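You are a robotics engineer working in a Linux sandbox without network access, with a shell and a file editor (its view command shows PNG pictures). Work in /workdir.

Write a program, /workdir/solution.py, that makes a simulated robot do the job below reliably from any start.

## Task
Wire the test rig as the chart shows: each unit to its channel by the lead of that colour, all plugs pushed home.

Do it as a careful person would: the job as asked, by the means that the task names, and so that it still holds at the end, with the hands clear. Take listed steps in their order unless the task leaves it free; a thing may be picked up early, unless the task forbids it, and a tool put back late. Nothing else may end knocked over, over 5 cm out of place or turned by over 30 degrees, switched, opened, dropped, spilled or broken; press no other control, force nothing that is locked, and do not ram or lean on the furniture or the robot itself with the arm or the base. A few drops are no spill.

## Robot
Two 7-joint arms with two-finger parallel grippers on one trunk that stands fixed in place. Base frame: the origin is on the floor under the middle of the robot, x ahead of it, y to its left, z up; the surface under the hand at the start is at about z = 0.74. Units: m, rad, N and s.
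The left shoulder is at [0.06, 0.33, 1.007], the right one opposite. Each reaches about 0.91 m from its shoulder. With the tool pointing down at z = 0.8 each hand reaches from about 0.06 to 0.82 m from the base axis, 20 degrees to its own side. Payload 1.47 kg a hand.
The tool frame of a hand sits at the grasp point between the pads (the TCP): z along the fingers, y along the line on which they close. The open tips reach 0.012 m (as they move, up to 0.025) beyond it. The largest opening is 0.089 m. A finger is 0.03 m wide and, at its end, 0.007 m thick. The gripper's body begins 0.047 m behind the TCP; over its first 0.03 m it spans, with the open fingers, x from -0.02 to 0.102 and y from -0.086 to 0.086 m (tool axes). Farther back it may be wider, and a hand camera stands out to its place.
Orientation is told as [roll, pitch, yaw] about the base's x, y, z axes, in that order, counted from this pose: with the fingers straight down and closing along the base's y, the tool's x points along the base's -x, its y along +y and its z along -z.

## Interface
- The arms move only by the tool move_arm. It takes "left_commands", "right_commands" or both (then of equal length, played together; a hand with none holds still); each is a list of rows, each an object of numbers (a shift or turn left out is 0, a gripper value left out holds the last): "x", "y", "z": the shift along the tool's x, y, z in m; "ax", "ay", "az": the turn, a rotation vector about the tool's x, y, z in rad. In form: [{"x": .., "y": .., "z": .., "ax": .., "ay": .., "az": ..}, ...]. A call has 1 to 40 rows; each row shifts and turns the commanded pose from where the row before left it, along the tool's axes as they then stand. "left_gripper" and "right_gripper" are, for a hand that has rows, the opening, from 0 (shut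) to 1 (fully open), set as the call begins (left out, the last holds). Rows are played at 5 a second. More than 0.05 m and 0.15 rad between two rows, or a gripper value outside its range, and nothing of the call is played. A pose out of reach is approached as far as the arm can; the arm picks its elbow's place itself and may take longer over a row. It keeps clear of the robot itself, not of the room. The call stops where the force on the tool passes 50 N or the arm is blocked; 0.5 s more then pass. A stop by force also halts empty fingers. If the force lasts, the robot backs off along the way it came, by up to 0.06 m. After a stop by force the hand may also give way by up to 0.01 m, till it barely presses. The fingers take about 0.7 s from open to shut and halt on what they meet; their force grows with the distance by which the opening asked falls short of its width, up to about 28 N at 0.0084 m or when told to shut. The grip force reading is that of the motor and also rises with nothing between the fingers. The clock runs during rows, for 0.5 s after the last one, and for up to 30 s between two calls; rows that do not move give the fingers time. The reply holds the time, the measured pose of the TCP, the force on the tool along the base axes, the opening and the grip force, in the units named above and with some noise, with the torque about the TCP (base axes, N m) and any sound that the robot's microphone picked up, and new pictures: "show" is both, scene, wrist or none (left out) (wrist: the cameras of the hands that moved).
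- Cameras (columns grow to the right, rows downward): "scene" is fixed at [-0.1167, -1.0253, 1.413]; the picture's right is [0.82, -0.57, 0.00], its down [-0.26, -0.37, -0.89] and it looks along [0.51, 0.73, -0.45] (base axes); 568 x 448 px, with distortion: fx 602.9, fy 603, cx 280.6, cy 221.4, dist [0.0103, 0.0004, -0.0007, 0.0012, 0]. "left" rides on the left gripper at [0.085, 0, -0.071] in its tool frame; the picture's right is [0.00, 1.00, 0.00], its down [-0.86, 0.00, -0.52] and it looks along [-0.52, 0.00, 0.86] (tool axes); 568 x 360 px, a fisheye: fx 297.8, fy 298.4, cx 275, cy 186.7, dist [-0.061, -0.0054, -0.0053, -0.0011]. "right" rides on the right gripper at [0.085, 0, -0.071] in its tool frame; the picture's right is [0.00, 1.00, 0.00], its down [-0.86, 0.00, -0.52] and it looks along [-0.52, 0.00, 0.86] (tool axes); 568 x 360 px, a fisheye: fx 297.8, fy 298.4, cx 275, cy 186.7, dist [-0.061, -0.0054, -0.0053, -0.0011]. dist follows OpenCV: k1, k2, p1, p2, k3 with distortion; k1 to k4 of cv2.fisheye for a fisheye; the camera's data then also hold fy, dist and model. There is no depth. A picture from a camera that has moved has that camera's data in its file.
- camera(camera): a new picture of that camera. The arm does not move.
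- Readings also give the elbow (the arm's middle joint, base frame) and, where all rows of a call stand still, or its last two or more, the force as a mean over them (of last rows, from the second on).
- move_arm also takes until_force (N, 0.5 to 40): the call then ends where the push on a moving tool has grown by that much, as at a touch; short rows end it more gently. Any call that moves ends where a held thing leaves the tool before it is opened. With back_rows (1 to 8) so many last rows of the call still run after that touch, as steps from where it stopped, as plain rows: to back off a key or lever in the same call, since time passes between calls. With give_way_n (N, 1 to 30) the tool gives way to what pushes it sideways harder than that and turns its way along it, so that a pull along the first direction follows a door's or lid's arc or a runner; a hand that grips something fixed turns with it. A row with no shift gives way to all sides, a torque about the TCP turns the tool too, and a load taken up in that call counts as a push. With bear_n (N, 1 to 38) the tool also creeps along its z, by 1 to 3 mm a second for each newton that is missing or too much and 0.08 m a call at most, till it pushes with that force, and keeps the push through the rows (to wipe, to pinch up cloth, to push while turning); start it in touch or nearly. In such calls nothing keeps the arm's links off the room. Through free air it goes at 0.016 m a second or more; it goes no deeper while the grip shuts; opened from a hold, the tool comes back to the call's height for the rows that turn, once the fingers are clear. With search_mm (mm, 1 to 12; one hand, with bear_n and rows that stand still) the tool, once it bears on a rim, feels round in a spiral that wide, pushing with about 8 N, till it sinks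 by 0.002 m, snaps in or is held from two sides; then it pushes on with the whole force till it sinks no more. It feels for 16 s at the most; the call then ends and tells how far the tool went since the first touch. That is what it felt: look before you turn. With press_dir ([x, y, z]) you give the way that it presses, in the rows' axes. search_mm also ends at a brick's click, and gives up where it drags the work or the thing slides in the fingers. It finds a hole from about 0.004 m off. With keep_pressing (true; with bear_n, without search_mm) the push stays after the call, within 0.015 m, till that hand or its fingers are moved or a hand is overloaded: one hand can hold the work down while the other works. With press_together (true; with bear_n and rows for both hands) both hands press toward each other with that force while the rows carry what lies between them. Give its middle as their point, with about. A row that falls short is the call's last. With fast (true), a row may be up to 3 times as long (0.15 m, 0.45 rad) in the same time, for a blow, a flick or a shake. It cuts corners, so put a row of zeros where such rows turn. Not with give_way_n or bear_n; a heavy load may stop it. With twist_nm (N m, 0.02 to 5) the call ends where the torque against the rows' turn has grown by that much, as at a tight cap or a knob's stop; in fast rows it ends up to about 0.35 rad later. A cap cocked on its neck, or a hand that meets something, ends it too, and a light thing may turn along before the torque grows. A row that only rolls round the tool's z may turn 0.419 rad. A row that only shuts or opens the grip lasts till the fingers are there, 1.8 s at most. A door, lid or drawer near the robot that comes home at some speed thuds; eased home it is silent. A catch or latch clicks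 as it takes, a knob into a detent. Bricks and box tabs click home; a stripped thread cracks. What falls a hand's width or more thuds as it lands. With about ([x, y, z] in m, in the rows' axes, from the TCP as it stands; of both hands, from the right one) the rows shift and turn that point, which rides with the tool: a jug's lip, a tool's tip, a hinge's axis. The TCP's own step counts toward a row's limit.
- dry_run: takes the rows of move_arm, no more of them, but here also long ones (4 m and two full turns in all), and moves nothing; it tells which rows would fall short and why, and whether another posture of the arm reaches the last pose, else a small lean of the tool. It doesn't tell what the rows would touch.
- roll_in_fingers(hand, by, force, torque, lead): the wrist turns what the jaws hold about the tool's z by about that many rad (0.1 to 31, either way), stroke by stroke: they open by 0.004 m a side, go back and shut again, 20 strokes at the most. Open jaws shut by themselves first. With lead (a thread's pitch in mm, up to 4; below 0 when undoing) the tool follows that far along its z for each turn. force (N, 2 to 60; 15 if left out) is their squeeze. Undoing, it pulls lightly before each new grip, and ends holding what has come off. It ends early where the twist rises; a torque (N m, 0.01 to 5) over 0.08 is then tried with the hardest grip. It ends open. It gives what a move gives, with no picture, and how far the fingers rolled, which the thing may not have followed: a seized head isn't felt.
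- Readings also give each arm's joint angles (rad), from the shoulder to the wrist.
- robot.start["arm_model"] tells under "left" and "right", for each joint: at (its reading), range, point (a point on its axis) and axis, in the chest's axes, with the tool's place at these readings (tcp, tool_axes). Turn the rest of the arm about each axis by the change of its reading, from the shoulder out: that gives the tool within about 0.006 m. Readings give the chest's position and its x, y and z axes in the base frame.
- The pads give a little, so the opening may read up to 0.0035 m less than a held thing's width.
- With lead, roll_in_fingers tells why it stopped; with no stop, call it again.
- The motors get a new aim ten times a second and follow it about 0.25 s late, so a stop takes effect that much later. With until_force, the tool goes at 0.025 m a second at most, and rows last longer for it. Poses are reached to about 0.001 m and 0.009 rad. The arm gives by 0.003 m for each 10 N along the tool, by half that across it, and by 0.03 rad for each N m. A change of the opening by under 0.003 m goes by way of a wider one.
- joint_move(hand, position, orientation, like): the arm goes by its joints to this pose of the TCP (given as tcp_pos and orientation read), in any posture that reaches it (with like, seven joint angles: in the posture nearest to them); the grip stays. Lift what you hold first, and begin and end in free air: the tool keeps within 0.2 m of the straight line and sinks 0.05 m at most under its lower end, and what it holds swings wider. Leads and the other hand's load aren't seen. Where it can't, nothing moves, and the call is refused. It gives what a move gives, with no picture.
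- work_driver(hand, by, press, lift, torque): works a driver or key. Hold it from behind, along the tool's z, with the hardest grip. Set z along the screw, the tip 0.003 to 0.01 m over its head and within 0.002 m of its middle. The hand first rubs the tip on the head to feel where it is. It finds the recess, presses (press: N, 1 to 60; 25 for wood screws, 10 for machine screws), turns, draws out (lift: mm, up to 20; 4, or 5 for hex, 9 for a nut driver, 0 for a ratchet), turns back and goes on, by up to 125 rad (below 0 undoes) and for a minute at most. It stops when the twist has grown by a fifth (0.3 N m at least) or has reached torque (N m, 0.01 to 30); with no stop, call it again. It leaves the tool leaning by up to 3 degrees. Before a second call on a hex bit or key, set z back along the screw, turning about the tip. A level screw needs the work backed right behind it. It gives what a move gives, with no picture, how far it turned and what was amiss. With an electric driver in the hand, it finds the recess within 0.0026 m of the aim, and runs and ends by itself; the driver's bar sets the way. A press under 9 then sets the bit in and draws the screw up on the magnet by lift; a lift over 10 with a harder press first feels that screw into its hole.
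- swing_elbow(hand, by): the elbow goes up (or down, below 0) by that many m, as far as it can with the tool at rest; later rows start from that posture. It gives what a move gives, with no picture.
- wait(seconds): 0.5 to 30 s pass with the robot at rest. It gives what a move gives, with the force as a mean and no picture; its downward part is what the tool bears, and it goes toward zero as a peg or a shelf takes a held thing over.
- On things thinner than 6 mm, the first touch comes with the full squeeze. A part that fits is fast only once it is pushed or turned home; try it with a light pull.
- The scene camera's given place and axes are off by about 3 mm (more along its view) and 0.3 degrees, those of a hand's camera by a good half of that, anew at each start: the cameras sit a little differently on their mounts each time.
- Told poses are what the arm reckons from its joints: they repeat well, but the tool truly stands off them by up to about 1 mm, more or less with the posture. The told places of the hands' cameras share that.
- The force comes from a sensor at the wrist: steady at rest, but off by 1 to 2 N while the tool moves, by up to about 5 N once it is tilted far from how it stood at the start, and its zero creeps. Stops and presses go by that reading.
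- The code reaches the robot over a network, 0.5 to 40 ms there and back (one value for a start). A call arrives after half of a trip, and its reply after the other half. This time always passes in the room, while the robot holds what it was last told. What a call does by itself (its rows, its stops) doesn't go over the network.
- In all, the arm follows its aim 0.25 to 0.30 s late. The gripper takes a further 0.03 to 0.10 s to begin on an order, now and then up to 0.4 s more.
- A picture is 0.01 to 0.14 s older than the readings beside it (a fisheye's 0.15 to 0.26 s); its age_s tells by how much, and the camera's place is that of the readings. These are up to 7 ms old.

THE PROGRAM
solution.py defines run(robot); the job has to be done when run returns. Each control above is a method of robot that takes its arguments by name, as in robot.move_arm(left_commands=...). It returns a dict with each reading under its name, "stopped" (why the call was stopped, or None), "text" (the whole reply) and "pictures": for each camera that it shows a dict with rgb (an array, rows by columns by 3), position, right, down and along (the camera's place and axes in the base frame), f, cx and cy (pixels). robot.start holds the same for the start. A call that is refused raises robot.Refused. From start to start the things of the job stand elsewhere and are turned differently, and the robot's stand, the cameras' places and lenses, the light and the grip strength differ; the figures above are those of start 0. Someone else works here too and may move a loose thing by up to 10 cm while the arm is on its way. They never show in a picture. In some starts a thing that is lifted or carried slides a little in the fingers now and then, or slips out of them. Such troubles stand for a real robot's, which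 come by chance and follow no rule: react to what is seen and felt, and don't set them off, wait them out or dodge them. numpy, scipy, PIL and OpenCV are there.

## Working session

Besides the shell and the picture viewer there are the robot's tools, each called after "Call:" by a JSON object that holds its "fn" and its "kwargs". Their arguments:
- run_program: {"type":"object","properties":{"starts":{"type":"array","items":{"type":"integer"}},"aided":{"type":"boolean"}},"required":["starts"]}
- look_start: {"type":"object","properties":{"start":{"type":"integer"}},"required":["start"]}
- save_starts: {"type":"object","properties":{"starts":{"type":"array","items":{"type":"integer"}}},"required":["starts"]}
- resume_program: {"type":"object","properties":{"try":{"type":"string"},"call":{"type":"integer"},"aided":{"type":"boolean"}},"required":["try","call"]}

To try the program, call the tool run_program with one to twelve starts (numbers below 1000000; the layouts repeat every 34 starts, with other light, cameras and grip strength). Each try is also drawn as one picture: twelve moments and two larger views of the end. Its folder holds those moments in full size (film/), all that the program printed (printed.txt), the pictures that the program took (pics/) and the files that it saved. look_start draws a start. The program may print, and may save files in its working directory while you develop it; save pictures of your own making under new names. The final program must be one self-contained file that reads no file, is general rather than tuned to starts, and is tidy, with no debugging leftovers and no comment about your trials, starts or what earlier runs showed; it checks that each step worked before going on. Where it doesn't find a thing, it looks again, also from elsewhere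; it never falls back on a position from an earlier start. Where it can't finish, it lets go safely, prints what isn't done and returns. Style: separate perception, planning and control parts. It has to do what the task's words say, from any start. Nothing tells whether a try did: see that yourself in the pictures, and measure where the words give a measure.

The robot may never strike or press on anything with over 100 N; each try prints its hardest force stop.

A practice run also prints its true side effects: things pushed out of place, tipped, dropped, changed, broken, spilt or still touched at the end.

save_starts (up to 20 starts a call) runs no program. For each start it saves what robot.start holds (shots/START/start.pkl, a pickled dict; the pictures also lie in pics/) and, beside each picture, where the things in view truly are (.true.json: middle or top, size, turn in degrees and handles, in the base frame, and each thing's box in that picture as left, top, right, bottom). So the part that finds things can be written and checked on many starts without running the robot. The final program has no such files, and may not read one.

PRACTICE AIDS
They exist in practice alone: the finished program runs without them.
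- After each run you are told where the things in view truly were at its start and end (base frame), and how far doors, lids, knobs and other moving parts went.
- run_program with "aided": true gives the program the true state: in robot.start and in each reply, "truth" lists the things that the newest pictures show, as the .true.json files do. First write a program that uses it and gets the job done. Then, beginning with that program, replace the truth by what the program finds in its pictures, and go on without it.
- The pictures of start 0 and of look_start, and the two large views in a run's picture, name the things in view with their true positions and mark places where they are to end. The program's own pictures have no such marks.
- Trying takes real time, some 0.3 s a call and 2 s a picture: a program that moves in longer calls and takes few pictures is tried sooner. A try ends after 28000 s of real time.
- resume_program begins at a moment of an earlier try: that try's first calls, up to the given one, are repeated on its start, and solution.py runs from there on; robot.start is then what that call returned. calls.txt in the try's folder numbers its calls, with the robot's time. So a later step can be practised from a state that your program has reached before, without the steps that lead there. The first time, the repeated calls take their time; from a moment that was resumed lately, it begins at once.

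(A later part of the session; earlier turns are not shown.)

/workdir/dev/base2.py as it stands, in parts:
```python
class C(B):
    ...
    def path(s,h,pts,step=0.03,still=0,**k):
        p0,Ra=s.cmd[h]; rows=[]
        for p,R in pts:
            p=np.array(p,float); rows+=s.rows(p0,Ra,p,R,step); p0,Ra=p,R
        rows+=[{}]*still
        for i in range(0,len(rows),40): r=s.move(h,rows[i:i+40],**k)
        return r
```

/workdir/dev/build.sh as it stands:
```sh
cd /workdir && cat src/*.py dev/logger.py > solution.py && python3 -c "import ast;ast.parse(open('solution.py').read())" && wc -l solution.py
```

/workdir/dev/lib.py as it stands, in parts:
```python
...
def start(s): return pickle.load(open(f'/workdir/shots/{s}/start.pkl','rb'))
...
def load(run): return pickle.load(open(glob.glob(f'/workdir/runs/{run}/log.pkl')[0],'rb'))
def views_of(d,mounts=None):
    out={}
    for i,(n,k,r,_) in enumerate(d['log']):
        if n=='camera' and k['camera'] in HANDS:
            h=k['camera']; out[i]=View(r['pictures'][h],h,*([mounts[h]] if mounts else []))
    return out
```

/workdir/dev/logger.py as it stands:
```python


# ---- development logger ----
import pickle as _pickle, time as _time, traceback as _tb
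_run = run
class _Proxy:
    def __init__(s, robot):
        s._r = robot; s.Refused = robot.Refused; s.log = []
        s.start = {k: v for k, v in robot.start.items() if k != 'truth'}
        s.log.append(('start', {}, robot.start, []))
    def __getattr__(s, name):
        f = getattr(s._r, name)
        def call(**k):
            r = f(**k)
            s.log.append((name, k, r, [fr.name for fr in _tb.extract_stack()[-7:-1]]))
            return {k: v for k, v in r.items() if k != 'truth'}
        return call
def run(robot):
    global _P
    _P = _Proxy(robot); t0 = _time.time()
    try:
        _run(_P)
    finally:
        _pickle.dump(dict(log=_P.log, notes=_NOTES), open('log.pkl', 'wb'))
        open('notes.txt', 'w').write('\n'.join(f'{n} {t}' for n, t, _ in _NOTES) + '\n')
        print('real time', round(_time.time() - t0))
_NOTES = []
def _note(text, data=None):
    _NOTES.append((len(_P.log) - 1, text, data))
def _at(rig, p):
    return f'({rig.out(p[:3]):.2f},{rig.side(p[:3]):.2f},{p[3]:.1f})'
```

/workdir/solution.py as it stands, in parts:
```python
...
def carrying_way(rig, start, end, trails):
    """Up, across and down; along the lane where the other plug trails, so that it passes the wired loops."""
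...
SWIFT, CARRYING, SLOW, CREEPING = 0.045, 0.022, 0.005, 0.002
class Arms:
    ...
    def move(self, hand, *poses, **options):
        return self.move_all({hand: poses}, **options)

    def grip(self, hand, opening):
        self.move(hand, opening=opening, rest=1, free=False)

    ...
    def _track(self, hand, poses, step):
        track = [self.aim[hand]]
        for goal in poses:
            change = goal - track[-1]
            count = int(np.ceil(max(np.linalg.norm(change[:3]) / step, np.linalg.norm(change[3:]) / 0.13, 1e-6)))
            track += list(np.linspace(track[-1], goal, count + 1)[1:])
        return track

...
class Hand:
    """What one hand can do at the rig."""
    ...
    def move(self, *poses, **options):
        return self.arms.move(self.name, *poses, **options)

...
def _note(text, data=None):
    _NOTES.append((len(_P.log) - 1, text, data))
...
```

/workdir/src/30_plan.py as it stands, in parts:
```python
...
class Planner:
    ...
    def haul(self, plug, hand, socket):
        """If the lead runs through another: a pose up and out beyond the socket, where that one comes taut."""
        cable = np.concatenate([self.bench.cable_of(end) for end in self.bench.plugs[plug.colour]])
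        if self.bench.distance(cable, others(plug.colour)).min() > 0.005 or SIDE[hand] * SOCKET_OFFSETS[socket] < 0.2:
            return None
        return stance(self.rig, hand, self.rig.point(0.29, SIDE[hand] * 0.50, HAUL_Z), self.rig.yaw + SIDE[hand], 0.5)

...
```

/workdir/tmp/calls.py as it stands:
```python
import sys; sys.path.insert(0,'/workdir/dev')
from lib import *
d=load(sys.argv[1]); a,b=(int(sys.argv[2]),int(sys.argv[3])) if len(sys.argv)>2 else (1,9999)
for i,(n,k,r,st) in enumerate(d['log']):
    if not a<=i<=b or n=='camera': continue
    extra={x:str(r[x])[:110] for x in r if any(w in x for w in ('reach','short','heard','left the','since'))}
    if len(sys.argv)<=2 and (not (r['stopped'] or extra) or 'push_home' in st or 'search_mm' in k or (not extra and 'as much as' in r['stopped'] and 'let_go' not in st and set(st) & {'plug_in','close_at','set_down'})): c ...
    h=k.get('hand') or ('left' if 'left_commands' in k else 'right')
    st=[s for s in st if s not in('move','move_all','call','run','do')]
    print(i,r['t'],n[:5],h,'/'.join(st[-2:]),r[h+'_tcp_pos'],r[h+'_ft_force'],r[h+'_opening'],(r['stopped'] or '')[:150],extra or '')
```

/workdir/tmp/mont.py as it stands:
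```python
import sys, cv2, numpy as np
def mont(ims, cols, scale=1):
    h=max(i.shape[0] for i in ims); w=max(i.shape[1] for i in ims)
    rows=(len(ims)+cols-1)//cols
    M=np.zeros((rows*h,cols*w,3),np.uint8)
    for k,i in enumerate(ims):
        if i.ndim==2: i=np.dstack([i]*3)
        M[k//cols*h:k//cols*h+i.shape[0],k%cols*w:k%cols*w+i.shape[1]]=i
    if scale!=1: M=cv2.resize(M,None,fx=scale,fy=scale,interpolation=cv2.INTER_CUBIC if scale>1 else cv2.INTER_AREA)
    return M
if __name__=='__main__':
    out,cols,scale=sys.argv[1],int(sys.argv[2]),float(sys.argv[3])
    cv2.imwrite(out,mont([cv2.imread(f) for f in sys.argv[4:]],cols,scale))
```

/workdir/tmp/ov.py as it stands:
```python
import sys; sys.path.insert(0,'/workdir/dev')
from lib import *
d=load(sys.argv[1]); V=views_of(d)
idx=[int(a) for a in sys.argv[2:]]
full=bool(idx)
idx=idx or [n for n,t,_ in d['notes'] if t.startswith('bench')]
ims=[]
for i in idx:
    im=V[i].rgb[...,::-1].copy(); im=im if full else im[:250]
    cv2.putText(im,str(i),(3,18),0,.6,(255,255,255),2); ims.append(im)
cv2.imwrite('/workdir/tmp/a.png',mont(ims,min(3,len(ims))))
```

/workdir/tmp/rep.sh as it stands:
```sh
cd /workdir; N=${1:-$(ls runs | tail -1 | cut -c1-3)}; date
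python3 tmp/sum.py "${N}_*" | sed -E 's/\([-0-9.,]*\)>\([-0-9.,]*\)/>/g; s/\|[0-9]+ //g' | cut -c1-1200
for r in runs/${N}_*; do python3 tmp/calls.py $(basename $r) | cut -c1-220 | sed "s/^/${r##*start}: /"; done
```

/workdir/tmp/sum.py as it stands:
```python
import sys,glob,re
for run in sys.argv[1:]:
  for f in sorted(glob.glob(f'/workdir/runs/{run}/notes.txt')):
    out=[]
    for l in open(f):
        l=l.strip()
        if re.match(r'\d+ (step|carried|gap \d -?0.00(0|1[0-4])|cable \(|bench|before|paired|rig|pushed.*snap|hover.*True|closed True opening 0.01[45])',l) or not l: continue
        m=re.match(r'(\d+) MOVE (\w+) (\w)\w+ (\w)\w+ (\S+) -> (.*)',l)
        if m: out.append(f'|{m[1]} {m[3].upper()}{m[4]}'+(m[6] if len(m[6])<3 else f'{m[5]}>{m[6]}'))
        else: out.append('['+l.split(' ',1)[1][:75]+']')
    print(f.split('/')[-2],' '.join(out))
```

```bash
cd /workdir && sh tmp/rep.sh
```

```text
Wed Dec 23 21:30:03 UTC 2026
024_start1030 Rg> Rg> Ly4 Ry7 Lb1 Lb5 Lr6 Lr3 Rg> Lg0 LB> Lg2
024_start1031 Rg> Rg> Ry4 Rg> Ry7 Lr> Lb1 Rb5 Lr6 Lr3 Rg> Lg0 [hauled None] Lg2
024_start1032 Ry4 Ry7 Lb1 [MISSING] Rb5 Lr> Lr3 Rr6 Lg0 [slide back] Rg2
024_start1034 Rg> Rg> Ry4 Ry7 Lr> Lb1 Rb5 Rr6 Lr3 Rg0 Rg2
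024_start1036 Rg> Rg> Ry4 Ry7 Lr> Lb1 Rb5 Rr6 Lr3 [touch 0.0001] [searched 0.0180] Rg> Lg0 Rg2
024_start1037 Rg> Rg> Ry4 Ry7 Lb1 [MISSING] [MISSING] Rb5 Lr6 Lr3 Rg> Lg0 Rg2 [touch 0.0041] [searched 0.0218]
024_start1038 Rg> Rg> Ly4 [MISSING] Ry7 Lr> Rb5 Lb1 Lr6 Lr3 Rg> Lg0 [touch 0.0020] [searched 0.0215] LB> Lg2 [touch 0.0028] [searched 0.0182]
024_start1040 Rg> Rg> Ly4 Ry7 Lr> Lb1 Lb5 Lr6 Lr3 Rg> Lg0 Rg2 [touch 0.0030] [searched 0.0196]
024_start1042 Rg> Rg> Ry4 Ry7 Lr> Lb1 Rb5 Lr6 Lr3 Rg> Lg0 Rg2
024_start1045 Rg> Rg> Ry4 Ry7 Lb1 Rb5 Rr6 Lr3 Rg> Lg0 Rg2
024_start1046 Rg> Rg> Ry4 Ry7 Lr> Lb1 Rb5 Lr6 [touch 0.0031] [searched 0.0197] Lr3 Rg> Lg0 [touch 0.0005] [searched 0.0172] Rg2
024_start1047 Rg> Rg> Ry4 Ry7 Lb1 Rb5 Lr6 Lr3 Rg> Lg0 Rg2 [touch 0.0018] [searched 0.0217]
```

```bash
cd /workdir && python3 - <<'E'
import sys; sys.path.insert(0,'dev')
from lib import *
ims=[]
d=load('024_start1031'); V=views_of(d); B=[n for n,t,_ in d['notes'] if t.startswith('bench')]
G=[n for n,t,_ in d['notes'] if t.startswith('gap 0')]
for i in (B[-2],B[-1],G[-1]): ims.append(V[i].rgb[...,::-1].copy())
for r in (1032,1037,1038):
    d=load(f'024_start{r}'); V=views_of(d); n=[n for n,t,_ in d['notes'] if t=='MISSING'][0]; ims.append(V[n].rgb[...,::-1].copy()); print(r,n,[t[:200] for k,t,_ in d['notes'] if t.startswith('bench') and k>=n][0])
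cv2.imwrite('tmp/a.png',mont(ims,3))
E
```

```text
1032 102 bench {'red': [(0.112, 0.299, -0.11), (0.124, 0.212, -0.25)], 'green': [(0.196, -0.182, -0.05), (0.198, -0.262, -0.07)], 'blue': [(0.119, 0.079, -0.47)]}
1037 138 bench {'red': [(0.105, 0.296, -0.09), (0.114, 0.216, -0.14)], 'green': [(0.203, -0.327, -0.12), (0.21, -0.251, -0.05)], 'blue': [(0.11, 0.086, -0.34)]}
1038 85 bench {'red': [(0.122, 0.262, -0.13), (0.134, 0.183, -0.14)], 'yellow': [(0.08, -0.116, -0.18)], 'green': [(0.209, -0.314, -0.17), (0.21, -0.242, -0.06)], 'blue': [(0.145, 0.078, -0.13), (0.156, -0.00
```

View /workdir/tmp/a.png

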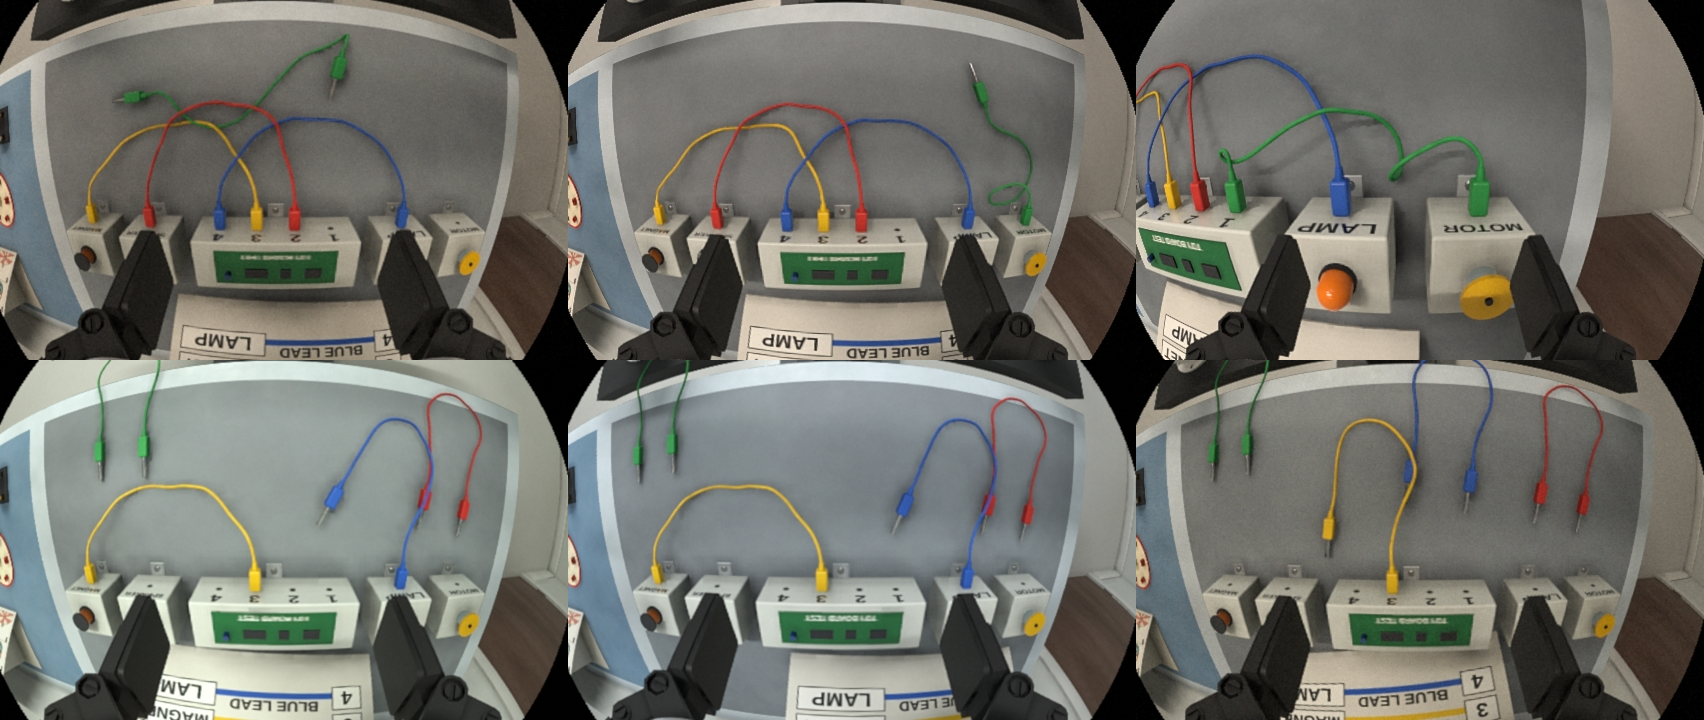

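```bash
cd /workdir && sed -i 's/SIDE\[hand\] \* 0.50, HAUL_Z/SIDE[hand] * 0.45, HAUL_Z/' src/30_plan.py; grep -l "" runs/*/notes.txt | wc -l; grep -E "FAILED|not under|HOOKED|REGRIP|closed False" runs/0{14,16,21,24}*/notes.txt | cut -c1-160; cat runs/024_start1038/printed.txt | head; ls runs/024_start1038 | head -20
python3 - <<'E'
import sys; sys.path.insert(0,'dev')
from lib import *
import os
for r in sorted(glob.glob('runs/024_*')):
    d=load(os.path.basename(r)); 
    P=[t for n,t,_ in d['notes'] if t.startswith('pushed')]
    print(r[-4:],[float(p.split()[2]) for p in P], 'F',[round(-float(p.split('[')[1].split()[0])) for p in P], 'gaps',max(float(t.split()[2]) for n,t,_ in d['notes'] if t.startswith('gap')), [t.split('margin')[1] for n,t,_ in d['notes'] if t.startswith('paired')])
E
```

```text
60
runs/014_start11/notes.txt:203 HOOKED
runs/014_start11/notes.txt:205 HOOKED
runs/014_start11/notes.txt:264 HOOKED
runs/014_start11/notes.txt:266 HOOKED
runs/014_start11/notes.txt:453 not under the hand
runs/014_start11/notes.txt:489 HOOKED
runs/014_start11/notes.txt:491 HOOKED
runs/014_start5/notes.txt:200 not under the hand
runs/014_start5/notes.txt:222 not under the hand
runs/014_start5/notes.txt:244 not under the hand
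runs/016_start1039/notes.txt:169 REGRIP
runs/016_start1039/notes.txt:211 REGRIP
runs/016_start1039/notes.txt:217 INSERT FAILED opening 0.0152
runs/016_start1039/notes.txt:218 CARRY FAILED opening 0.0152 None
runs/016_start1048/notes.txt:163 closed False opening 0.0151 z 0.7703 raised 0.0042 pre 0.033
runs/021_start1031/notes.txt:309 HOOKED
All four leads are wired as the chart shows.
real time 1337
calls.txt
film
film.png
log.pkl
notes.txt
pics
printed.txt
solution.py
1030 [0.0306, 0.0305, 0.0298, 0.0303, 0.0301, 0.0299, 0.0298, 0.0299] F [16, 16, 23, 23, 14, 16, 19, 18] gaps 0.0004 [' 0.76', ' 1.37']
1031 [0.0296, 0.0291, 0.0301, 0.0302, 0.0287, 0.0297, 0.0325, 0.0305] F [20, 31, 25, 18, 17, 18, 25, 18] gaps 0.0011 [' 0.78', ' 1.59']
1032 [0.0293, 0.03, 0.0298, 0.0312, 0.0298, 0.0297, 0.0307, 0.031] F [12, 20, 20, 16, 18, 19, 18, 15] gaps 0.001 [' 0.73', ' 1.60']
1034 [0.0291, 0.0297, 0.0293, 0.0293, 0.0299, 0.031, 0.0298, 0.0304] F [16, 19, 13, 13, 17, 16, 14, 15] gaps 0.0012 [' 0.78', ' 1.61']
1036 [0.0301, 0.0309, 0.0305, 0.03, 0.0304, 0.0298, 0.0295, 0.0303] F [17, 20, 19, 17, 21, 18, 20, 18] gaps 0.0012 [' 0.76', ' 1.05']
1037 [0.0313, 0.0302, 0.0302, 0.0311, 0.0293, 0.0297, 0.0307, 0.0338] F [14, 16, 16, 20, 20, 16, 17, 9] gaps 0.0006 [' 0.74', ' 1.62']
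1038 [0.0305, 0.0308, 0.0294, 0.0291, 0.0302, 0.0291, 0.0294, 0.0308] F [18, 14, 17, 22, 14, 15, 21, 21] gaps 0.0006 [' 0.83', ' 1.51']
1040 [0.0313, 0.0299, 0.0304, 0.0298, 0.0302, 0.0297, 0.0294, 0.0309] F [18, 16, 16, 17, 16, 17, 18, 13] gaps 0.0005 [' 0.78', ' 1.61']
1042 [0.0297, 0.0294, 0.0293, 0.0299, 0.0308, 0.0296, 0.0291, 0.0302] F [12, 14, 18, 15, 13, 16, 19, 14] gaps 0.0006 [' 0.70', ' 1.63']
1045 [0.0305, 0.0319, 0.0302, 0.0299, 0.0308, 0.0285, 0.0308, 0.0298] F [16, 22, 18, 13, 18, 15, 17, 13] gaps 0.0008 [' 0.78', ' 1.60']
1046 [0.0299, 0.0303, 0.0292, 0.0304, 0.0314, 0.031, 0.0288, 0.0303] F [15, 20, 16, 28, 17, 14, 20, 27] gaps 0.0003 [' 0.74', ' 1.62']
1047 [0.0291, 0.0297, 0.0297, 0.0305, 0.0297, 0.0298, 0.03, 0.0313] F [18, 15, 19, 16, 16, 15, 24, 28] gaps 0.001 [' 0.81', ' 1.63']
```

```bash
cd /workdir && cat > dev/stress.py <<'E'


# ---- development only: imitate slips, to practise the recovery ----
_carry = Hand.carry
_rng = None
_count = [0]
def _slippy(self, goal, trails=False):
    global _rng
    if _rng is None:
        _rng = np.random.default_rng(int(np.asarray(_P.start["pictures"]["left"]["rgb"]).sum()))
    if _count[0] < 3 and _rng.random() < 0.28:
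        _count[0] += 1
        track = self.arms._track(self.name, carrying_way(self.rig, self.aim, goal, trails), CARRYING)
        k = int(_rng.integers(2, len(track) - 1))
        self.move(*track[1:k], step=0.045)
        _note(f'SLIP at {k}/{len(track)}')
        self.arms.grip(self.name, 0.05)
        self.move(track[k], rest=3)
        self.arms.grip(self.name, 0.0)
        arrived = self.move(*track[k:], step=0.045, rest=1)
        _note(f'AFTER opening {self.opening}')
        return arrived and self.opening > 0.01
    return _carry(self, goal, trails)
Hand.carry = _slippy
E
sh dev/build.sh; cat dev/stress.py >> solution.py; cat tmp/sum.py
```

```text
1492 solution.py
import sys,glob,re
for run in sys.argv[1:]:
  for f in sorted(glob.glob(f'/workdir/runs/{run}/notes.txt')):
    out=[]
    for l in open(f):
        l=l.strip()
        if re.match(r'\d+ (step|carried|gap \d -?0.00(0|1[0-4])|cable \(|bench|before|paired|rig|pushed.*snap|hover.*True|closed True opening 0.01[45])',l) or not l: continue
        m=re.match(r'(\d+) MOVE (\w+) (\w)\w+ (\w)\w+ (\S+) -> (.*)',l)
        if m: out.append(f'|{m[1]} {m[3].upper()}{m[4]}'+(m[6] if len(m[6])<3 else f'{m[5]}>{m[6]}'))
        else: out.append('['+l.split(' ',1)[1][:75]+']')
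    print(f.split('/')[-2],' '.join(out))
```

Call:
{"fn": "run_program", "kwargs": {"starts": [1049,1052,1020,1021,1024,1026,1041,1051], "aided": true}}

```text
start 1049: the program ran to its end; ended at 623 s after 416 calls; force stops 0; side effects: none; picture: runs/025_start1049/film.png
truly, at the start (base frame, m): red lead middle [0.327, 0.252, 0.743]; red plug middle [0.446, 0.296, 0.747], turned -88.0 degrees; red plug middle [0.449, 0.216, 0.747], turned -88.0 degrees; blue lead middle [0.312, 0.07, 0.743]; blue plug middle [0.416, 0.143, 0.747], turned -74.0 degrees; blue plug middle [0.439, 0.066, 0.747], turned -74.0 degrees; yellow lead middle [0.363, -0.075, 0.743]; yellow plug middle [0.47, -0.006, 0.747], turned -76.0 degrees; yellow plug middle [0.49, -0.084, 0.747], turned -76.0 degrees; green lead middle [0.313, -0.224, 0.743]; green plug middle [0.405, -0.137, 0.747], turned -65.0 degrees; green plug middle [0.439, -0.209, 0.747], turned -65.0 degrees
truly, at the end (base frame, m): red lead middle [0.441, -0.017, 0.758]; red plug middle [0.552, 0.085, 0.78], turned -90.0 degrees; red plug middle [0.552, -0.12, 0.78], turned -90.0 degrees; blue lead middle [0.451, 0.113, 0.757]; blue plug middle [0.552, 0.24, 0.78], turned -90.0 degrees; blue plug middle [0.552, -0.015, 0.78], turned -90.0 degrees; yellow lead middle [0.453, -0.096, 0.759]; yellow plug middle [0.552, 0.035, 0.78], turned -90.0 degrees; yellow plug middle [0.552, -0.23, 0.78], turned -90.0 degrees; green lead middle [0.444, 0.25, 0.758]; green plug middle [0.552, 0.35, 0.78], turned -90.0 degrees; green plug middle [0.552, 0.135, 0.78], turned -90.0 degrees; pony middle [0.347, -0.524, 0.787], turned -90.0 degrees; pony middle [0.397, -0.524, 0.787], turned -90.0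 degrees; pony middle [0.347, -0.59, 0.787], turned -90.0 degrees; pony middle [0.397, -0.59, 0.787], turned -90.0 degrees
All four leads are wired as the chart shows.
real time 1064

start 1052: the program ran to its end; ended at 472 s after 318 calls; force stops 0; side effects: none; picture: runs/025_start1052/film.png
truly, at the start (base frame, m): red lead middle [0.296, 0.255, 0.744]; red plug middle [0.388, 0.345, 0.747], turned -65.0 degrees; red plug middle [0.419, 0.272, 0.748], turned -62.0 degrees; blue lead middle [0.337, 0.154, 0.744]; blue plug middle [0.45, 0.208, 0.747], turned -82.0 degrees; blue plug middle [0.462, 0.129, 0.747], turned -84.0 degrees; yellow lead middle [0.331, -0.012, 0.743]; yellow plug middle [0.436, 0.06, 0.747], turned -74.0 degrees; yellow plug middle [0.458, -0.017, 0.747], turned -74.0 degrees; green lead middle [0.295, -0.136, 0.743]; green plug middle [0.418, -0.105, 0.747], turned -95.0 degrees; green plug middle [0.412, -0.185, 0.747], turned -95.0 degrees
truly, at the end (base frame, m): red lead middle [0.454, 0.001, 0.759]; red plug middle [0.552, 0.085, 0.78], turned -17.0 degrees; red plug middle [0.552, -0.12, 0.78], turned -90.0 degrees; blue lead middle [0.454, 0.106, 0.758]; blue plug middle [0.552, 0.24, 0.78], turned -90.0 degrees; blue plug middle [0.552, -0.015, 0.78], turned -90.0 degrees; yellow lead middle [0.453, -0.097, 0.757]; yellow plug middle [0.552, 0.035, 0.78], turned -90.0 degrees; yellow plug middle [0.552, -0.23, 0.78], turned -90.0 degrees; green lead middle [0.443, 0.243, 0.759]; green plug middle [0.552, 0.35, 0.78], turned -90.0 degrees; green plug middle [0.552, 0.135, 0.78], turned -90.0 degrees; pony middle [0.347, -0.524, 0.787], turned -90.0 degrees; pony middle [0.397, -0.524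, 0.787], turned -90.0 degrees; pony middle [0.347, -0.59, 0.787], turned -90.0 degrees; pony middle [0.397, -0.59, 0.787], turned -90.0 degrees
All four leads are wired as the chart shows.
real time 853

start 1020: the program ran to its end; ended at 523 s after 359 calls; force stops 0; side effects: none; picture: runs/025_start1020/film.png
truly, at the start (base frame, m): red lead middle [0.369, 0.139, 0.743]; red plug middle [0.485, 0.191, 0.747], turned -84.0 degrees; red plug middle [0.493, 0.111, 0.747], turned -84.0 degrees; blue lead middle [0.411, -0.055, 0.743]; blue plug middle [0.506, 0.029, 0.747], turned -64.0 degrees; blue plug middle [0.538, -0.044, 0.747], turned -69.0 degrees; yellow lead middle [0.417, -0.155, 0.744]; yellow plug middle [0.546, -0.147, 0.747], turned -101.0 degrees; yellow plug middle [0.524, -0.201, 0.747], turned -95.0 degrees; green lead middle [0.342, -0.368, 0.743]; green plug middle [0.444, -0.293, 0.747], turned -72.0 degrees; green plug middle [0.469, -0.369, 0.747], turned -72.0 degrees
truly, at the end (base frame, m): red lead middle [0.491, -0.167, 0.758]; red plug middle [0.602, -0.065, 0.78], turned -90.0 degrees; red plug middle [0.602, -0.27, 0.78], turned -90.0 degrees; blue lead middle [0.501, -0.036, 0.758]; blue plug middle [0.602, 0.09, 0.78], turned -90.0 degrees; blue plug middle [0.602, -0.165, 0.78], turned -90.0 degrees; yellow lead middle [0.503, -0.247, 0.757]; yellow plug middle [0.602, -0.115, 0.78], turned -90.0 degrees; yellow plug middle [0.602, -0.38, 0.78], turned -90.0 degrees; green lead middle [0.493, 0.093, 0.758]; green plug middle [0.602, 0.2, 0.78], turned -90.0 degrees; green plug middle [0.602, -0.015, 0.78], turned -90.0 degrees; pony middle [0.397, -0.674, 0.787], turned -90.0 degrees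; pony middle [0.447, -0.674, 0.787], turned -90.0 degrees; pony middle [0.397, -0.74, 0.787], turned -90.0 degrees; pony middle [0.447, -0.74, 0.787], turned -90.0 degrees
All four leads are wired as the chart shows.
real time 863

start 1021: the program ran to its end; ended at 645 s after 420 calls; force stops 0; side effects: none; picture: runs/025_start1021/film.png
truly, at the start (base frame, m): red lead middle [0.361, 0.313, 0.743]; red plug middle [0.488, 0.303, 0.747], turned -113.0 degrees; red plug middle [0.457, 0.23, 0.747], turned -113.0 degrees; blue lead middle [0.342, 0.126, 0.743]; blue plug middle [0.469, 0.136, 0.747], turned -104.0 degrees; blue plug middle [0.449, 0.058, 0.747], turned -104.0 degrees; yellow lead middle [0.338, -0.072, 0.743]; yellow plug middle [0.456, -0.026, 0.747], turned -87.0 degrees; yellow plug middle [0.46, -0.105, 0.747], turned -87.0 degrees; green lead middle [0.342, -0.219, 0.743]; green plug middle [0.457, -0.166, 0.747], turned -84.0 degrees; green plug middle [0.465, -0.246, 0.747], turned -84.0 degrees
truly, at the end (base frame, m): red lead middle [0.441, -0.017, 0.758]; red plug middle [0.552, 0.085, 0.78], turned -90.0 degrees; red plug middle [0.552, -0.12, 0.78], turned -90.0 degrees; blue lead middle [0.451, 0.113, 0.757]; blue plug middle [0.552, 0.24, 0.78], turned -90.0 degrees; blue plug middle [0.552, -0.015, 0.78], turned -90.0 degrees; yellow lead middle [0.453, -0.096, 0.759]; yellow plug middle [0.552, 0.035, 0.78], turned -90.0 degrees; yellow plug middle [0.552, -0.23, 0.78], turned -90.0 degrees; green lead middle [0.444, 0.25, 0.758]; green plug middle [0.552, 0.35, 0.78], turned -90.0 degrees; green plug middle [0.552, 0.135, 0.78], turned -90.0 degrees; pony middle [0.347, -0.524, 0.787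], turned -90.0 degrees; pony middle [0.397, -0.524, 0.787], turned -90.0 degrees; pony middle [0.347, -0.59, 0.787], turned -90.0 degrees; pony middle [0.397, -0.59, 0.787], turned -90.0 degrees
All four leads are wired as the chart shows.
real time 1055

start 1024: the program ran to its end; ended at 578 s after 379 calls; force stops 0; side effects: none; picture: runs/025_start1024/film.png
truly, at the start (base frame, m): red lead middle [0.322, 0.236, 0.743]; red plug middle [0.427, 0.306, 0.747], turned -74.0 degrees; red plug middle [0.449, 0.229, 0.747], turned -74.0 degrees; blue lead middle [0.286, 0.063, 0.743]; blue plug middle [0.393, 0.132, 0.747], turned -76.0 degrees; blue plug middle [0.412, 0.054, 0.747], turned -76.0 degrees; yellow lead middle [0.297, -0.103, 0.743]; yellow plug middle [0.379, -0.005, 0.747], turned -58.0 degrees; yellow plug middle [0.421, -0.073, 0.747], turned -58.0 degrees; green lead middle [0.33, -0.3, 0.743]; green plug middle [0.407, -0.199, 0.747], turned -56.0 degrees; green plug middle [0.452, -0.265, 0.747], turned -56.0 degrees; wiring chart middle [0.749, 0.124, 0.873], turned -91.0 degrees
truly, at the end (base frame, m): red lead middle [0.391, -0.067, 0.758]; red plug middle [0.502, 0.035, 0.78], turned -90.0 degrees; red plug middle [0.502, -0.17, 0.78], turned -90.0 degrees; blue lead middle [0.401, 0.064, 0.758]; blue plug middle [0.502, 0.19, 0.78], turned -90.0 degrees; blue plug middle [0.502, -0.065, 0.78], turned -90.0 degrees; yellow lead middle [0.403, -0.147, 0.757]; yellow plug middle [0.502, -0.015, 0.78], turned -90.0 degrees; yellow plug middle [0.502, -0.28, 0.78], turned -90.0 degrees; green lead middle [0.393, 0.193, 0.758]; green plug middle [0.502, 0.3, 0.78], turned -90.0 degrees; green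 plug middle [0.502, 0.085, 0.78], turned -90.0 degrees; pony middle [0.297, -0.574, 0.787], turned -90.0 degrees; pony middle [0.347, -0.574, 0.787], turned -90.0 degrees; pony middle [0.297, -0.64, 0.787], turned -90.0 degrees; pony middle [0.347, -0.64, 0.787], turned -90.0 degrees
All four leads are wired as the chart shows.
real time 1367

start 1026: the program ran to its end; ended at 611 s after 396 calls; force stops 0; side effects: none; picture: runs/025_start1026/film.png
truly, at the start (base frame, m): red lead middle [0.283, 0.226, 0.743]; red plug middle [0.402, 0.273, 0.747], turned -87.0 degrees; red plug middle [0.406, 0.193, 0.747], turned -87.0 degrees; blue lead middle [0.285, 0.05, 0.743]; blue plug middle [0.406, 0.09, 0.747], turned -90.0 degrees; blue plug middle [0.406, 0.01, 0.747], turned -90.0 degrees; yellow lead middle [0.313, -0.184, 0.744]; yellow plug middle [0.414, -0.106, 0.747], turned -71.0 degrees; yellow plug middle [0.44, -0.182, 0.747], turned -71.0 degrees; green lead middle [0.254, -0.22, 0.743]; green plug middle [0.374, -0.258, 0.748], turned -126.0 degrees; green plug middle [0.327, -0.323, 0.747], turned -126.0 degrees; wiring chart middle [0.762, -0.108, 0.873], turned -92.0 degrees
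truly, at the end (base frame, m): red lead middle [0.434, -0.079, 0.784]; red plug middle [0.502, -0.015, 0.78], turned -90.0 degrees; red plug middle [0.502, -0.22, 0.78], turned -90.0 degrees; blue lead middle [0.431, 0.04, 0.765]; blue plug middle [0.502, 0.14, 0.78], turned -90.0 degrees; blue plug middle [0.502, -0.115, 0.78], turned -90.0 degrees; yellow lead middle [0.449, -0.154, 0.778]; yellow plug middle [0.502, -0.064, 0.78], turned -91.0 degrees; yellow plug middle [0.502, -0.329, 0.78], turned -92.0 degrees; green lead middle [0.448, 0.089, 0.779]; green plug middle [0.502, 0.035, 0.78], turned 138.0 degrees; green plug middle [0.502, 0.25, 0.78], turned 85.0 degrees; pony middle [0.297, -0.624, 0.787], turned -90.0 degrees; pony middle [0.347, -0.624, 0.787], turned -90.0 degrees; pony middle [0.297, -0.69, 0.787], turned -90.0 degrees; pony middle [0.347, -0.69, 0.787], turned -90.0 degrees
All four leads are wired as the chart shows.
real time 1220

start 1041: the program ran to its end; ended at 585 s after 386 calls; force stops 0; side effects: none; picture: runs/025_start1041/film.png
truly, at the start (base frame, m): red lead middle [0.305, 0.26, 0.741]; red plug middle [0.394, 0.35, 0.747], turned -63.0 degrees; red plug middle [0.43, 0.279, 0.747], turned -63.0 degrees; blue lead middle [0.39, 0.192, 0.743]; blue plug middle [0.522, 0.191, 0.747], turned -122.0 degrees; blue plug middle [0.48, 0.123, 0.747], turned -122.0 degrees; yellow lead middle [0.43, 0.011, 0.743]; yellow plug middle [0.547, 0.059, 0.747], turned -86.0 degrees; yellow plug middle [0.553, -0.02, 0.747], turned -86.0 degrees; green lead middle [0.412, -0.141, 0.743]; green plug middle [0.536, -0.117, 0.747], turned -97.0 degrees; green plug middle [0.526, -0.196, 0.747],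 turned -97.0 degrees; pony middle [0.447, -0.474, 0.787], turned -90.0 degrees; pony middle [0.397, -0.474, 0.787], turned -90.0 degrees
truly, at the end (base frame, m): red lead middle [0.491, 0.033, 0.758]; red plug middle [0.602, 0.135, 0.78], turned -90.0 degrees; red plug middle [0.602, -0.07, 0.78], turned -90.0 degrees; blue lead middle [0.502, 0.158, 0.758]; blue plug middle [0.602, 0.29, 0.78], turned -90.0 degrees; blue plug middle [0.602, 0.035, 0.78], turned -90.0 degrees; yellow lead middle [0.502, -0.045, 0.756]; yellow plug middle [0.602, 0.085, 0.78], turned -89.0 degrees; yellow plug middle [0.602, -0.18, 0.78], turned -91.0 degrees; green lead middle [0.494, 0.3, 0.759]; green plug middle [0.602, 0.4, 0.78], turned -90.0 degrees; green plug middle [0.602, 0.185, 0.78], turned -90.0 degrees; pony middle [0.397, -0.474, 0.787], turned -90.0 degrees; pony middle [0.397, -0.54, 0.787], turned -90.0 degrees; pony middle [0.447, -0.474, 0.787], turned -90.0 degrees; pony middle [0.447, -0.54, 0.787], turned -90.0 degrees
All four leads are wired as the chart shows.
real time 1050

start 1051: the program ran to its end; ended at 499 s after 335 calls; force stops 0; side effects: none; picture: runs/025_start1051/film.png
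truly, at the start (base frame, m): red lead middle [0.314, 0.166, 0.743]; red plug middle [0.418, 0.24, 0.747], turned -73.0 degrees; red plug middle [0.441, 0.163, 0.747], turned -73.0 degrees; blue lead middle [0.323, -0.045, 0.743]; blue plug middle [0.416, 0.042, 0.747], turned -65.0 degrees; blue plug middle [0.449, -0.031, 0.747], turned -65.0 degrees; yellow lead middle [0.311, -0.208, 0.743]; yellow plug middle [0.428, -0.157, 0.747], turned -82.0 degrees; yellow plug middle [0.434, -0.233, 0.747], turned -84.0 degrees; green lead middle [0.27, -0.314, 0.744]; green plug middle [0.391, -0.289, 0.748], turned -98.0 degrees; green plug middle [0.387, -0.375, 0.747], turned -104.0 degrees; pony middle [0.347, -0.674, 0.787], turned -90.0 degrees; pony middle [0.297, -0.674, 0.787], turned -90.0 degrees; wiring chart middle [0.739, -0.137, 0.873], turned -83.0 degrees
truly, at the end (base frame, m): red lead middle [0.391, -0.167, 0.758]; red plug middle [0.502, -0.065, 0.78], turned -90.0 degrees; red plug middle [0.502, -0.27, 0.78], turned -90.0 degrees; blue lead middle [0.401, -0.036, 0.758]; blue plug middle [0.502, 0.09, 0.78], turned -90.0 degrees; blue plug middle [0.502, -0.165, 0.78], turned -90.0 degrees; yellow lead middle [0.403, -0.247, 0.757]; yellow plug middle [0.502, -0.115, 0.78], turned -90.0 degrees; yellow plug middle [0.502, -0.38, 0.78], turned -90.0 degrees; green lead middle [0.393, 0.093, 0.758]; green plug middle [0.502, 0.2, 0.78], turned -90.0 degrees; green plug middle [0.502, -0.015, 0.78], turned -90.0 degrees; pony middle [0.297, -0.674, 0.787], turned -90.0 degrees; pony middle [0.347, -0.674, 0.787], turned -90.0 degrees; pony middle [0.297, -0.74, 0.787], turned -90.0 degrees; pony middle [0.347, -0.74, 0.787], turned -90.0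 degrees
All four leads are wired as the chart shows.
real time 1236
```

```bash
cd /workdir && sh tmp/rep.sh
```

```text
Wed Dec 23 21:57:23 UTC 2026
025_start1020 Rg> Rg> [SLIP at 10/12] [AFTER opening 0.0] Ry4 [SLIP at 3/10] [AFTER opening 0.0] Ry4 Ry7 Lr> [SLIP at 7/13] [AFTER opening 0.0] Lr> Lb1 Rb5 Rr6 Lr3 Rg> Lg0 Rg2
025_start1021 Lr> Ry> Rb5 [SLIP at 2/13] [AFTER opening 0.0] Rb5 Lb1 Rg> Rg> Ly4 Ry7 [SLIP at 9/15] [AFTER opening 0.0] Ry7 [SLIP at 6/14] [AFTER opening 0.0] RT> [tug caught True 0.0068] [tug dragged True None] Ry7 Lr6 Lr3 Rg> Lg0 [touch 0.0015] [searched 0.0184] LB> Lg2 [touch 0.0020] [searched 0.0181]
025_start1024 Rg> Rg> Ry4 [SLIP at 11/13] [AFTER opening 0.0] Ry4 Ry7 [SLIP at 7/18] [AFTER opening 0.0] Ry7 Lr> Lb1 Rb5 Lr6 Lr3 Rg> Lg0 Rg2 [SLIP at 18/21] [AFTER opening 0.0] Lg2
025_start1026 Rg> [SLIP at 9/14] [AFTER opening 0.0] [MISSING] Ry4 [MISSING] [MISSING] RT> [tug caught False 0.0176] Rg> Ry7 Lb1 Rb5 Rr6 Lr3 RT> [tug caught False 0.0176] RT> [tug caught False 0.0] RT> [tug caught True 0.0032] [tug dragged True None] Rg> Lg0 [closed True opening 0.0196 z 0.7693 raised 0.0025 pre 0.033] [SLIP at 14/19] [AFTER opening 0.0] Lg2 LT> [tug caught True 0.0028] [tug dragged False stopped in row 20 (left hand): the force on the tool chan] Lg0 [touch 0.0004] [searched 0.0151]
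025_start1041 Rg> Rg> [SLIP at 11/15] [AFTER opening 0.0] Rg> Ly4 Ry7 Lb5 [SLIP at 12/14] [AFTER opening 0.0] Lb5 [closed False opening 0.0153 z 0.7707 raised 0.0035 pre 0.033] RT> [tug caught True 0.0031] [tug dragged False stopped in row 30 (right hand): the force on the tool cha] Lb5 Lb1 Lr6 [touch -0.0009] [searched 0.0172] Lr3 Lg0 [SLIP at 20/39] [AFTER opening 0.0] Lg0 Rg> Lg2
025_start1049 Lr> Ry> [SLIP at 8/15] [AFTER opening 0.0] Ry> Rb5 [SLIP at 9/13] [AFTER opening 0.0] Rb5 [SLIP at 5/10] [AFTER opening 0.0] Rb5 Lb1 Rg> Rg> Ly4 Ry7 Lr6 Lr3 Rg> Lg0 [touch 0.0000] [searched 0.0162] LB> Lg2 [touch 0.0018] [searched 0.0188] [gap 1 0.0015 q 1.00] [gap 5 0.0015 q 0.99]
025_start1051 Rg> [SLIP at 5/13] [AFTER opening 0.0] Rg> Rg> Ry4 [SLIP at 7/11] [AFTER opening 0.0] Ry4 Ry7 Lb1 Rb5 Rr6 [SLIP at 14/35] [AFTER opening 0.0] Rr6 Lr3 Rg0 Rg2
025_start1052 Rg> Rg> [SLIP at 10/13] [AFTER opening 0.0] Ly4 Ry7 [SLIP at 5/18] [AFTER opening 0.0] Ry7 [SLIP at 10/17] [AFTER opening 0.0] Ry7 Lb1 Lb5 Lr6 Lr3 Lg0 Rg2
1020: 142 193.2 move_ left _slippy/grip [0.4375, 0.1219, 0.845] [-0.2, 0.2, -0.3] 0.05  {'heard': 'thud'}
1021: 203 299.2 move_ right _slippy/grip [0.4692, -0.1727, 0.8448] [0.0, 0.0, 0.2] 0.0499  {'heard': 'thud'}
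1024: 113 159.2 move_ right _slippy/grip [0.4129, -0.1164, 0.8449] [0.1, 0.2, -0.2] 0.05  {'heard': 'thud'}
1024: 332 507.4 move_ right _slippy/grip [0.4345, 0.0858, 0.8449] [0.8, 0.5, -0.2] 0.05  {'heard': 'thud'}
1026: 354 546.1 move_ left tug/feel [0.4189, 0.159, 0.7925] [1.0, -4.3, 0.1] 0.0028 stopped in row 20 (left hand): the force on the tool changed by as much as was asked; the commanded pose now lies on the row's line, as far al
1041: 51 69.5 move_ right _slippy/grip [0.4127, -0.1626, 0.8451] [0.4, 0.2, -0.1] 0.05  {'heard': 'thud'}
1041: 175 260.9 move_ right tug/feel [0.3295, 0.0109, 0.7884] [5.8, -0.3, -0.1] 0.0031 stopped in row 30 (right hand): the force on the tool changed by as much as was asked; the commanded pose now lies on the row's line, as fa
1049: 51 68.2 move_ right _slippy/grip [0.4024, -0.0323, 0.8447] [-0.1, 0.0, -0.2] 0.05  {'heard': 'thud'}
1049: 87 120.7 move_ right _slippy/grip [0.4721, -0.0004, 0.8449] [-0.1, 0.2, -0.1] 0.05  {'heard': 'thud'}
1049: 106 146.3 move_ right _slippy/grip [0.4845, 0.0042, 0.8451] [-0.3, 0.3, 0.1] 0.05  {'heard': 'thud'}
1051: 86 121.1 move_ right _slippy/grip [0.4268, -0.1285, 0.8451] [-0.4, 0.2, 0.1] 0.05  {'heard': 'thud'}
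1052: 117 165.0 move_ right _slippy/grip [0.4815, -0.1453, 0.845] [0.4, 0.2, -0.1] 0.05  {'heard': 'thud'}
```

```bash
cd /workdir && grep -E "MOVE|cable|tug" runs/025_start1026/notes.txt | cut -c1-120; python3 tmp/ov.py 025_start1026; python3 -c "
import cv2; a=cv2.imread('tmp/a.png'); cv2.imwrite('tmp/a.png',cv2.resize(a,None,fx=0.9,fy=0.9,interpolation=cv2.INTER_AREA))"
```

```text
23 MOVE ybrg right green (0.15,-0.21,-0.6) -> (0.22,-0.31,0.0)
44 MOVE ybrg right yellow (0.11,-0.08,0.4) -> 4
73 MOVE ybrg right TUG (0.21,-0.27,-1.1) -> (0.24,-0.20,-1.1)
77 cable (array([ 0.30556179, -0.30649673,  0.7479934 ]), np.float64(-0.7605528452974715))
79 tug caught False 0.0176
86 MOVE ybrg right green (0.16,-0.25,-1.1) -> (0.22,-0.31,0.0)
103 MOVE ybrg right yellow (0.07,-0.16,-0.1) -> 7
129 MOVE brg left blue (0.12,0.13,0.0) -> 1
155 MOVE brg right blue (0.11,0.06,-0.5) -> 5
182 MOVE rg right red (0.12,0.23,0.1) -> 6
208 MOVE rg left red (0.21,0.06,1.5) -> 3
235 MOVE g right TUG (0.20,-0.24,-1.3) -> (0.22,-0.17,-1.3)
240 cable (array([ 0.30753087, -0.28282939,  0.74829866]), np.float64(-2.169049779287949))
242 tug caught False 0.0176
249 MOVE g right TUG (0.20,-0.23,-1.2) -> (0.23,-0.16,-1.2)
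253 cable (array([ 0.3110319 , -0.26885643,  0.7689115 ]), np.float64(-2.2369099923762628))
257 tug caught False 0.0
264 MOVE g right TUG (0.20,-0.21,-1.1) -> (0.25,-0.16,-1.1)
268 cable (array([ 0.30311871, -0.25533297,  0.74621333]), np.float64(-1.2489406816073796))
272 tug caught True 0.0032
273 tug dragged True None
280 MOVE g right green (0.22,-0.22,-1.3) -> (0.22,0.12,0.0)
298 MOVE g left green (0.20,0.10,0.4) -> 0
318 MOVE g left green (0.17,0.03,2.6) -> 2
345 MOVE g left TUG (0.08,0.14,-0.5) -> (0.10,0.33,1.6)
349 cable (array([0.42012608, 0.09111515, 0.76669649]), np.float64(-0.7020883895658523))
353 tug caught True 0.0028
354 tug dragged False stopped in row 20 (left hand): the force on the tool changed by as much as was asked; the commande
362 MOVE g left green (0.08,0.22,0.7) -> 0
```

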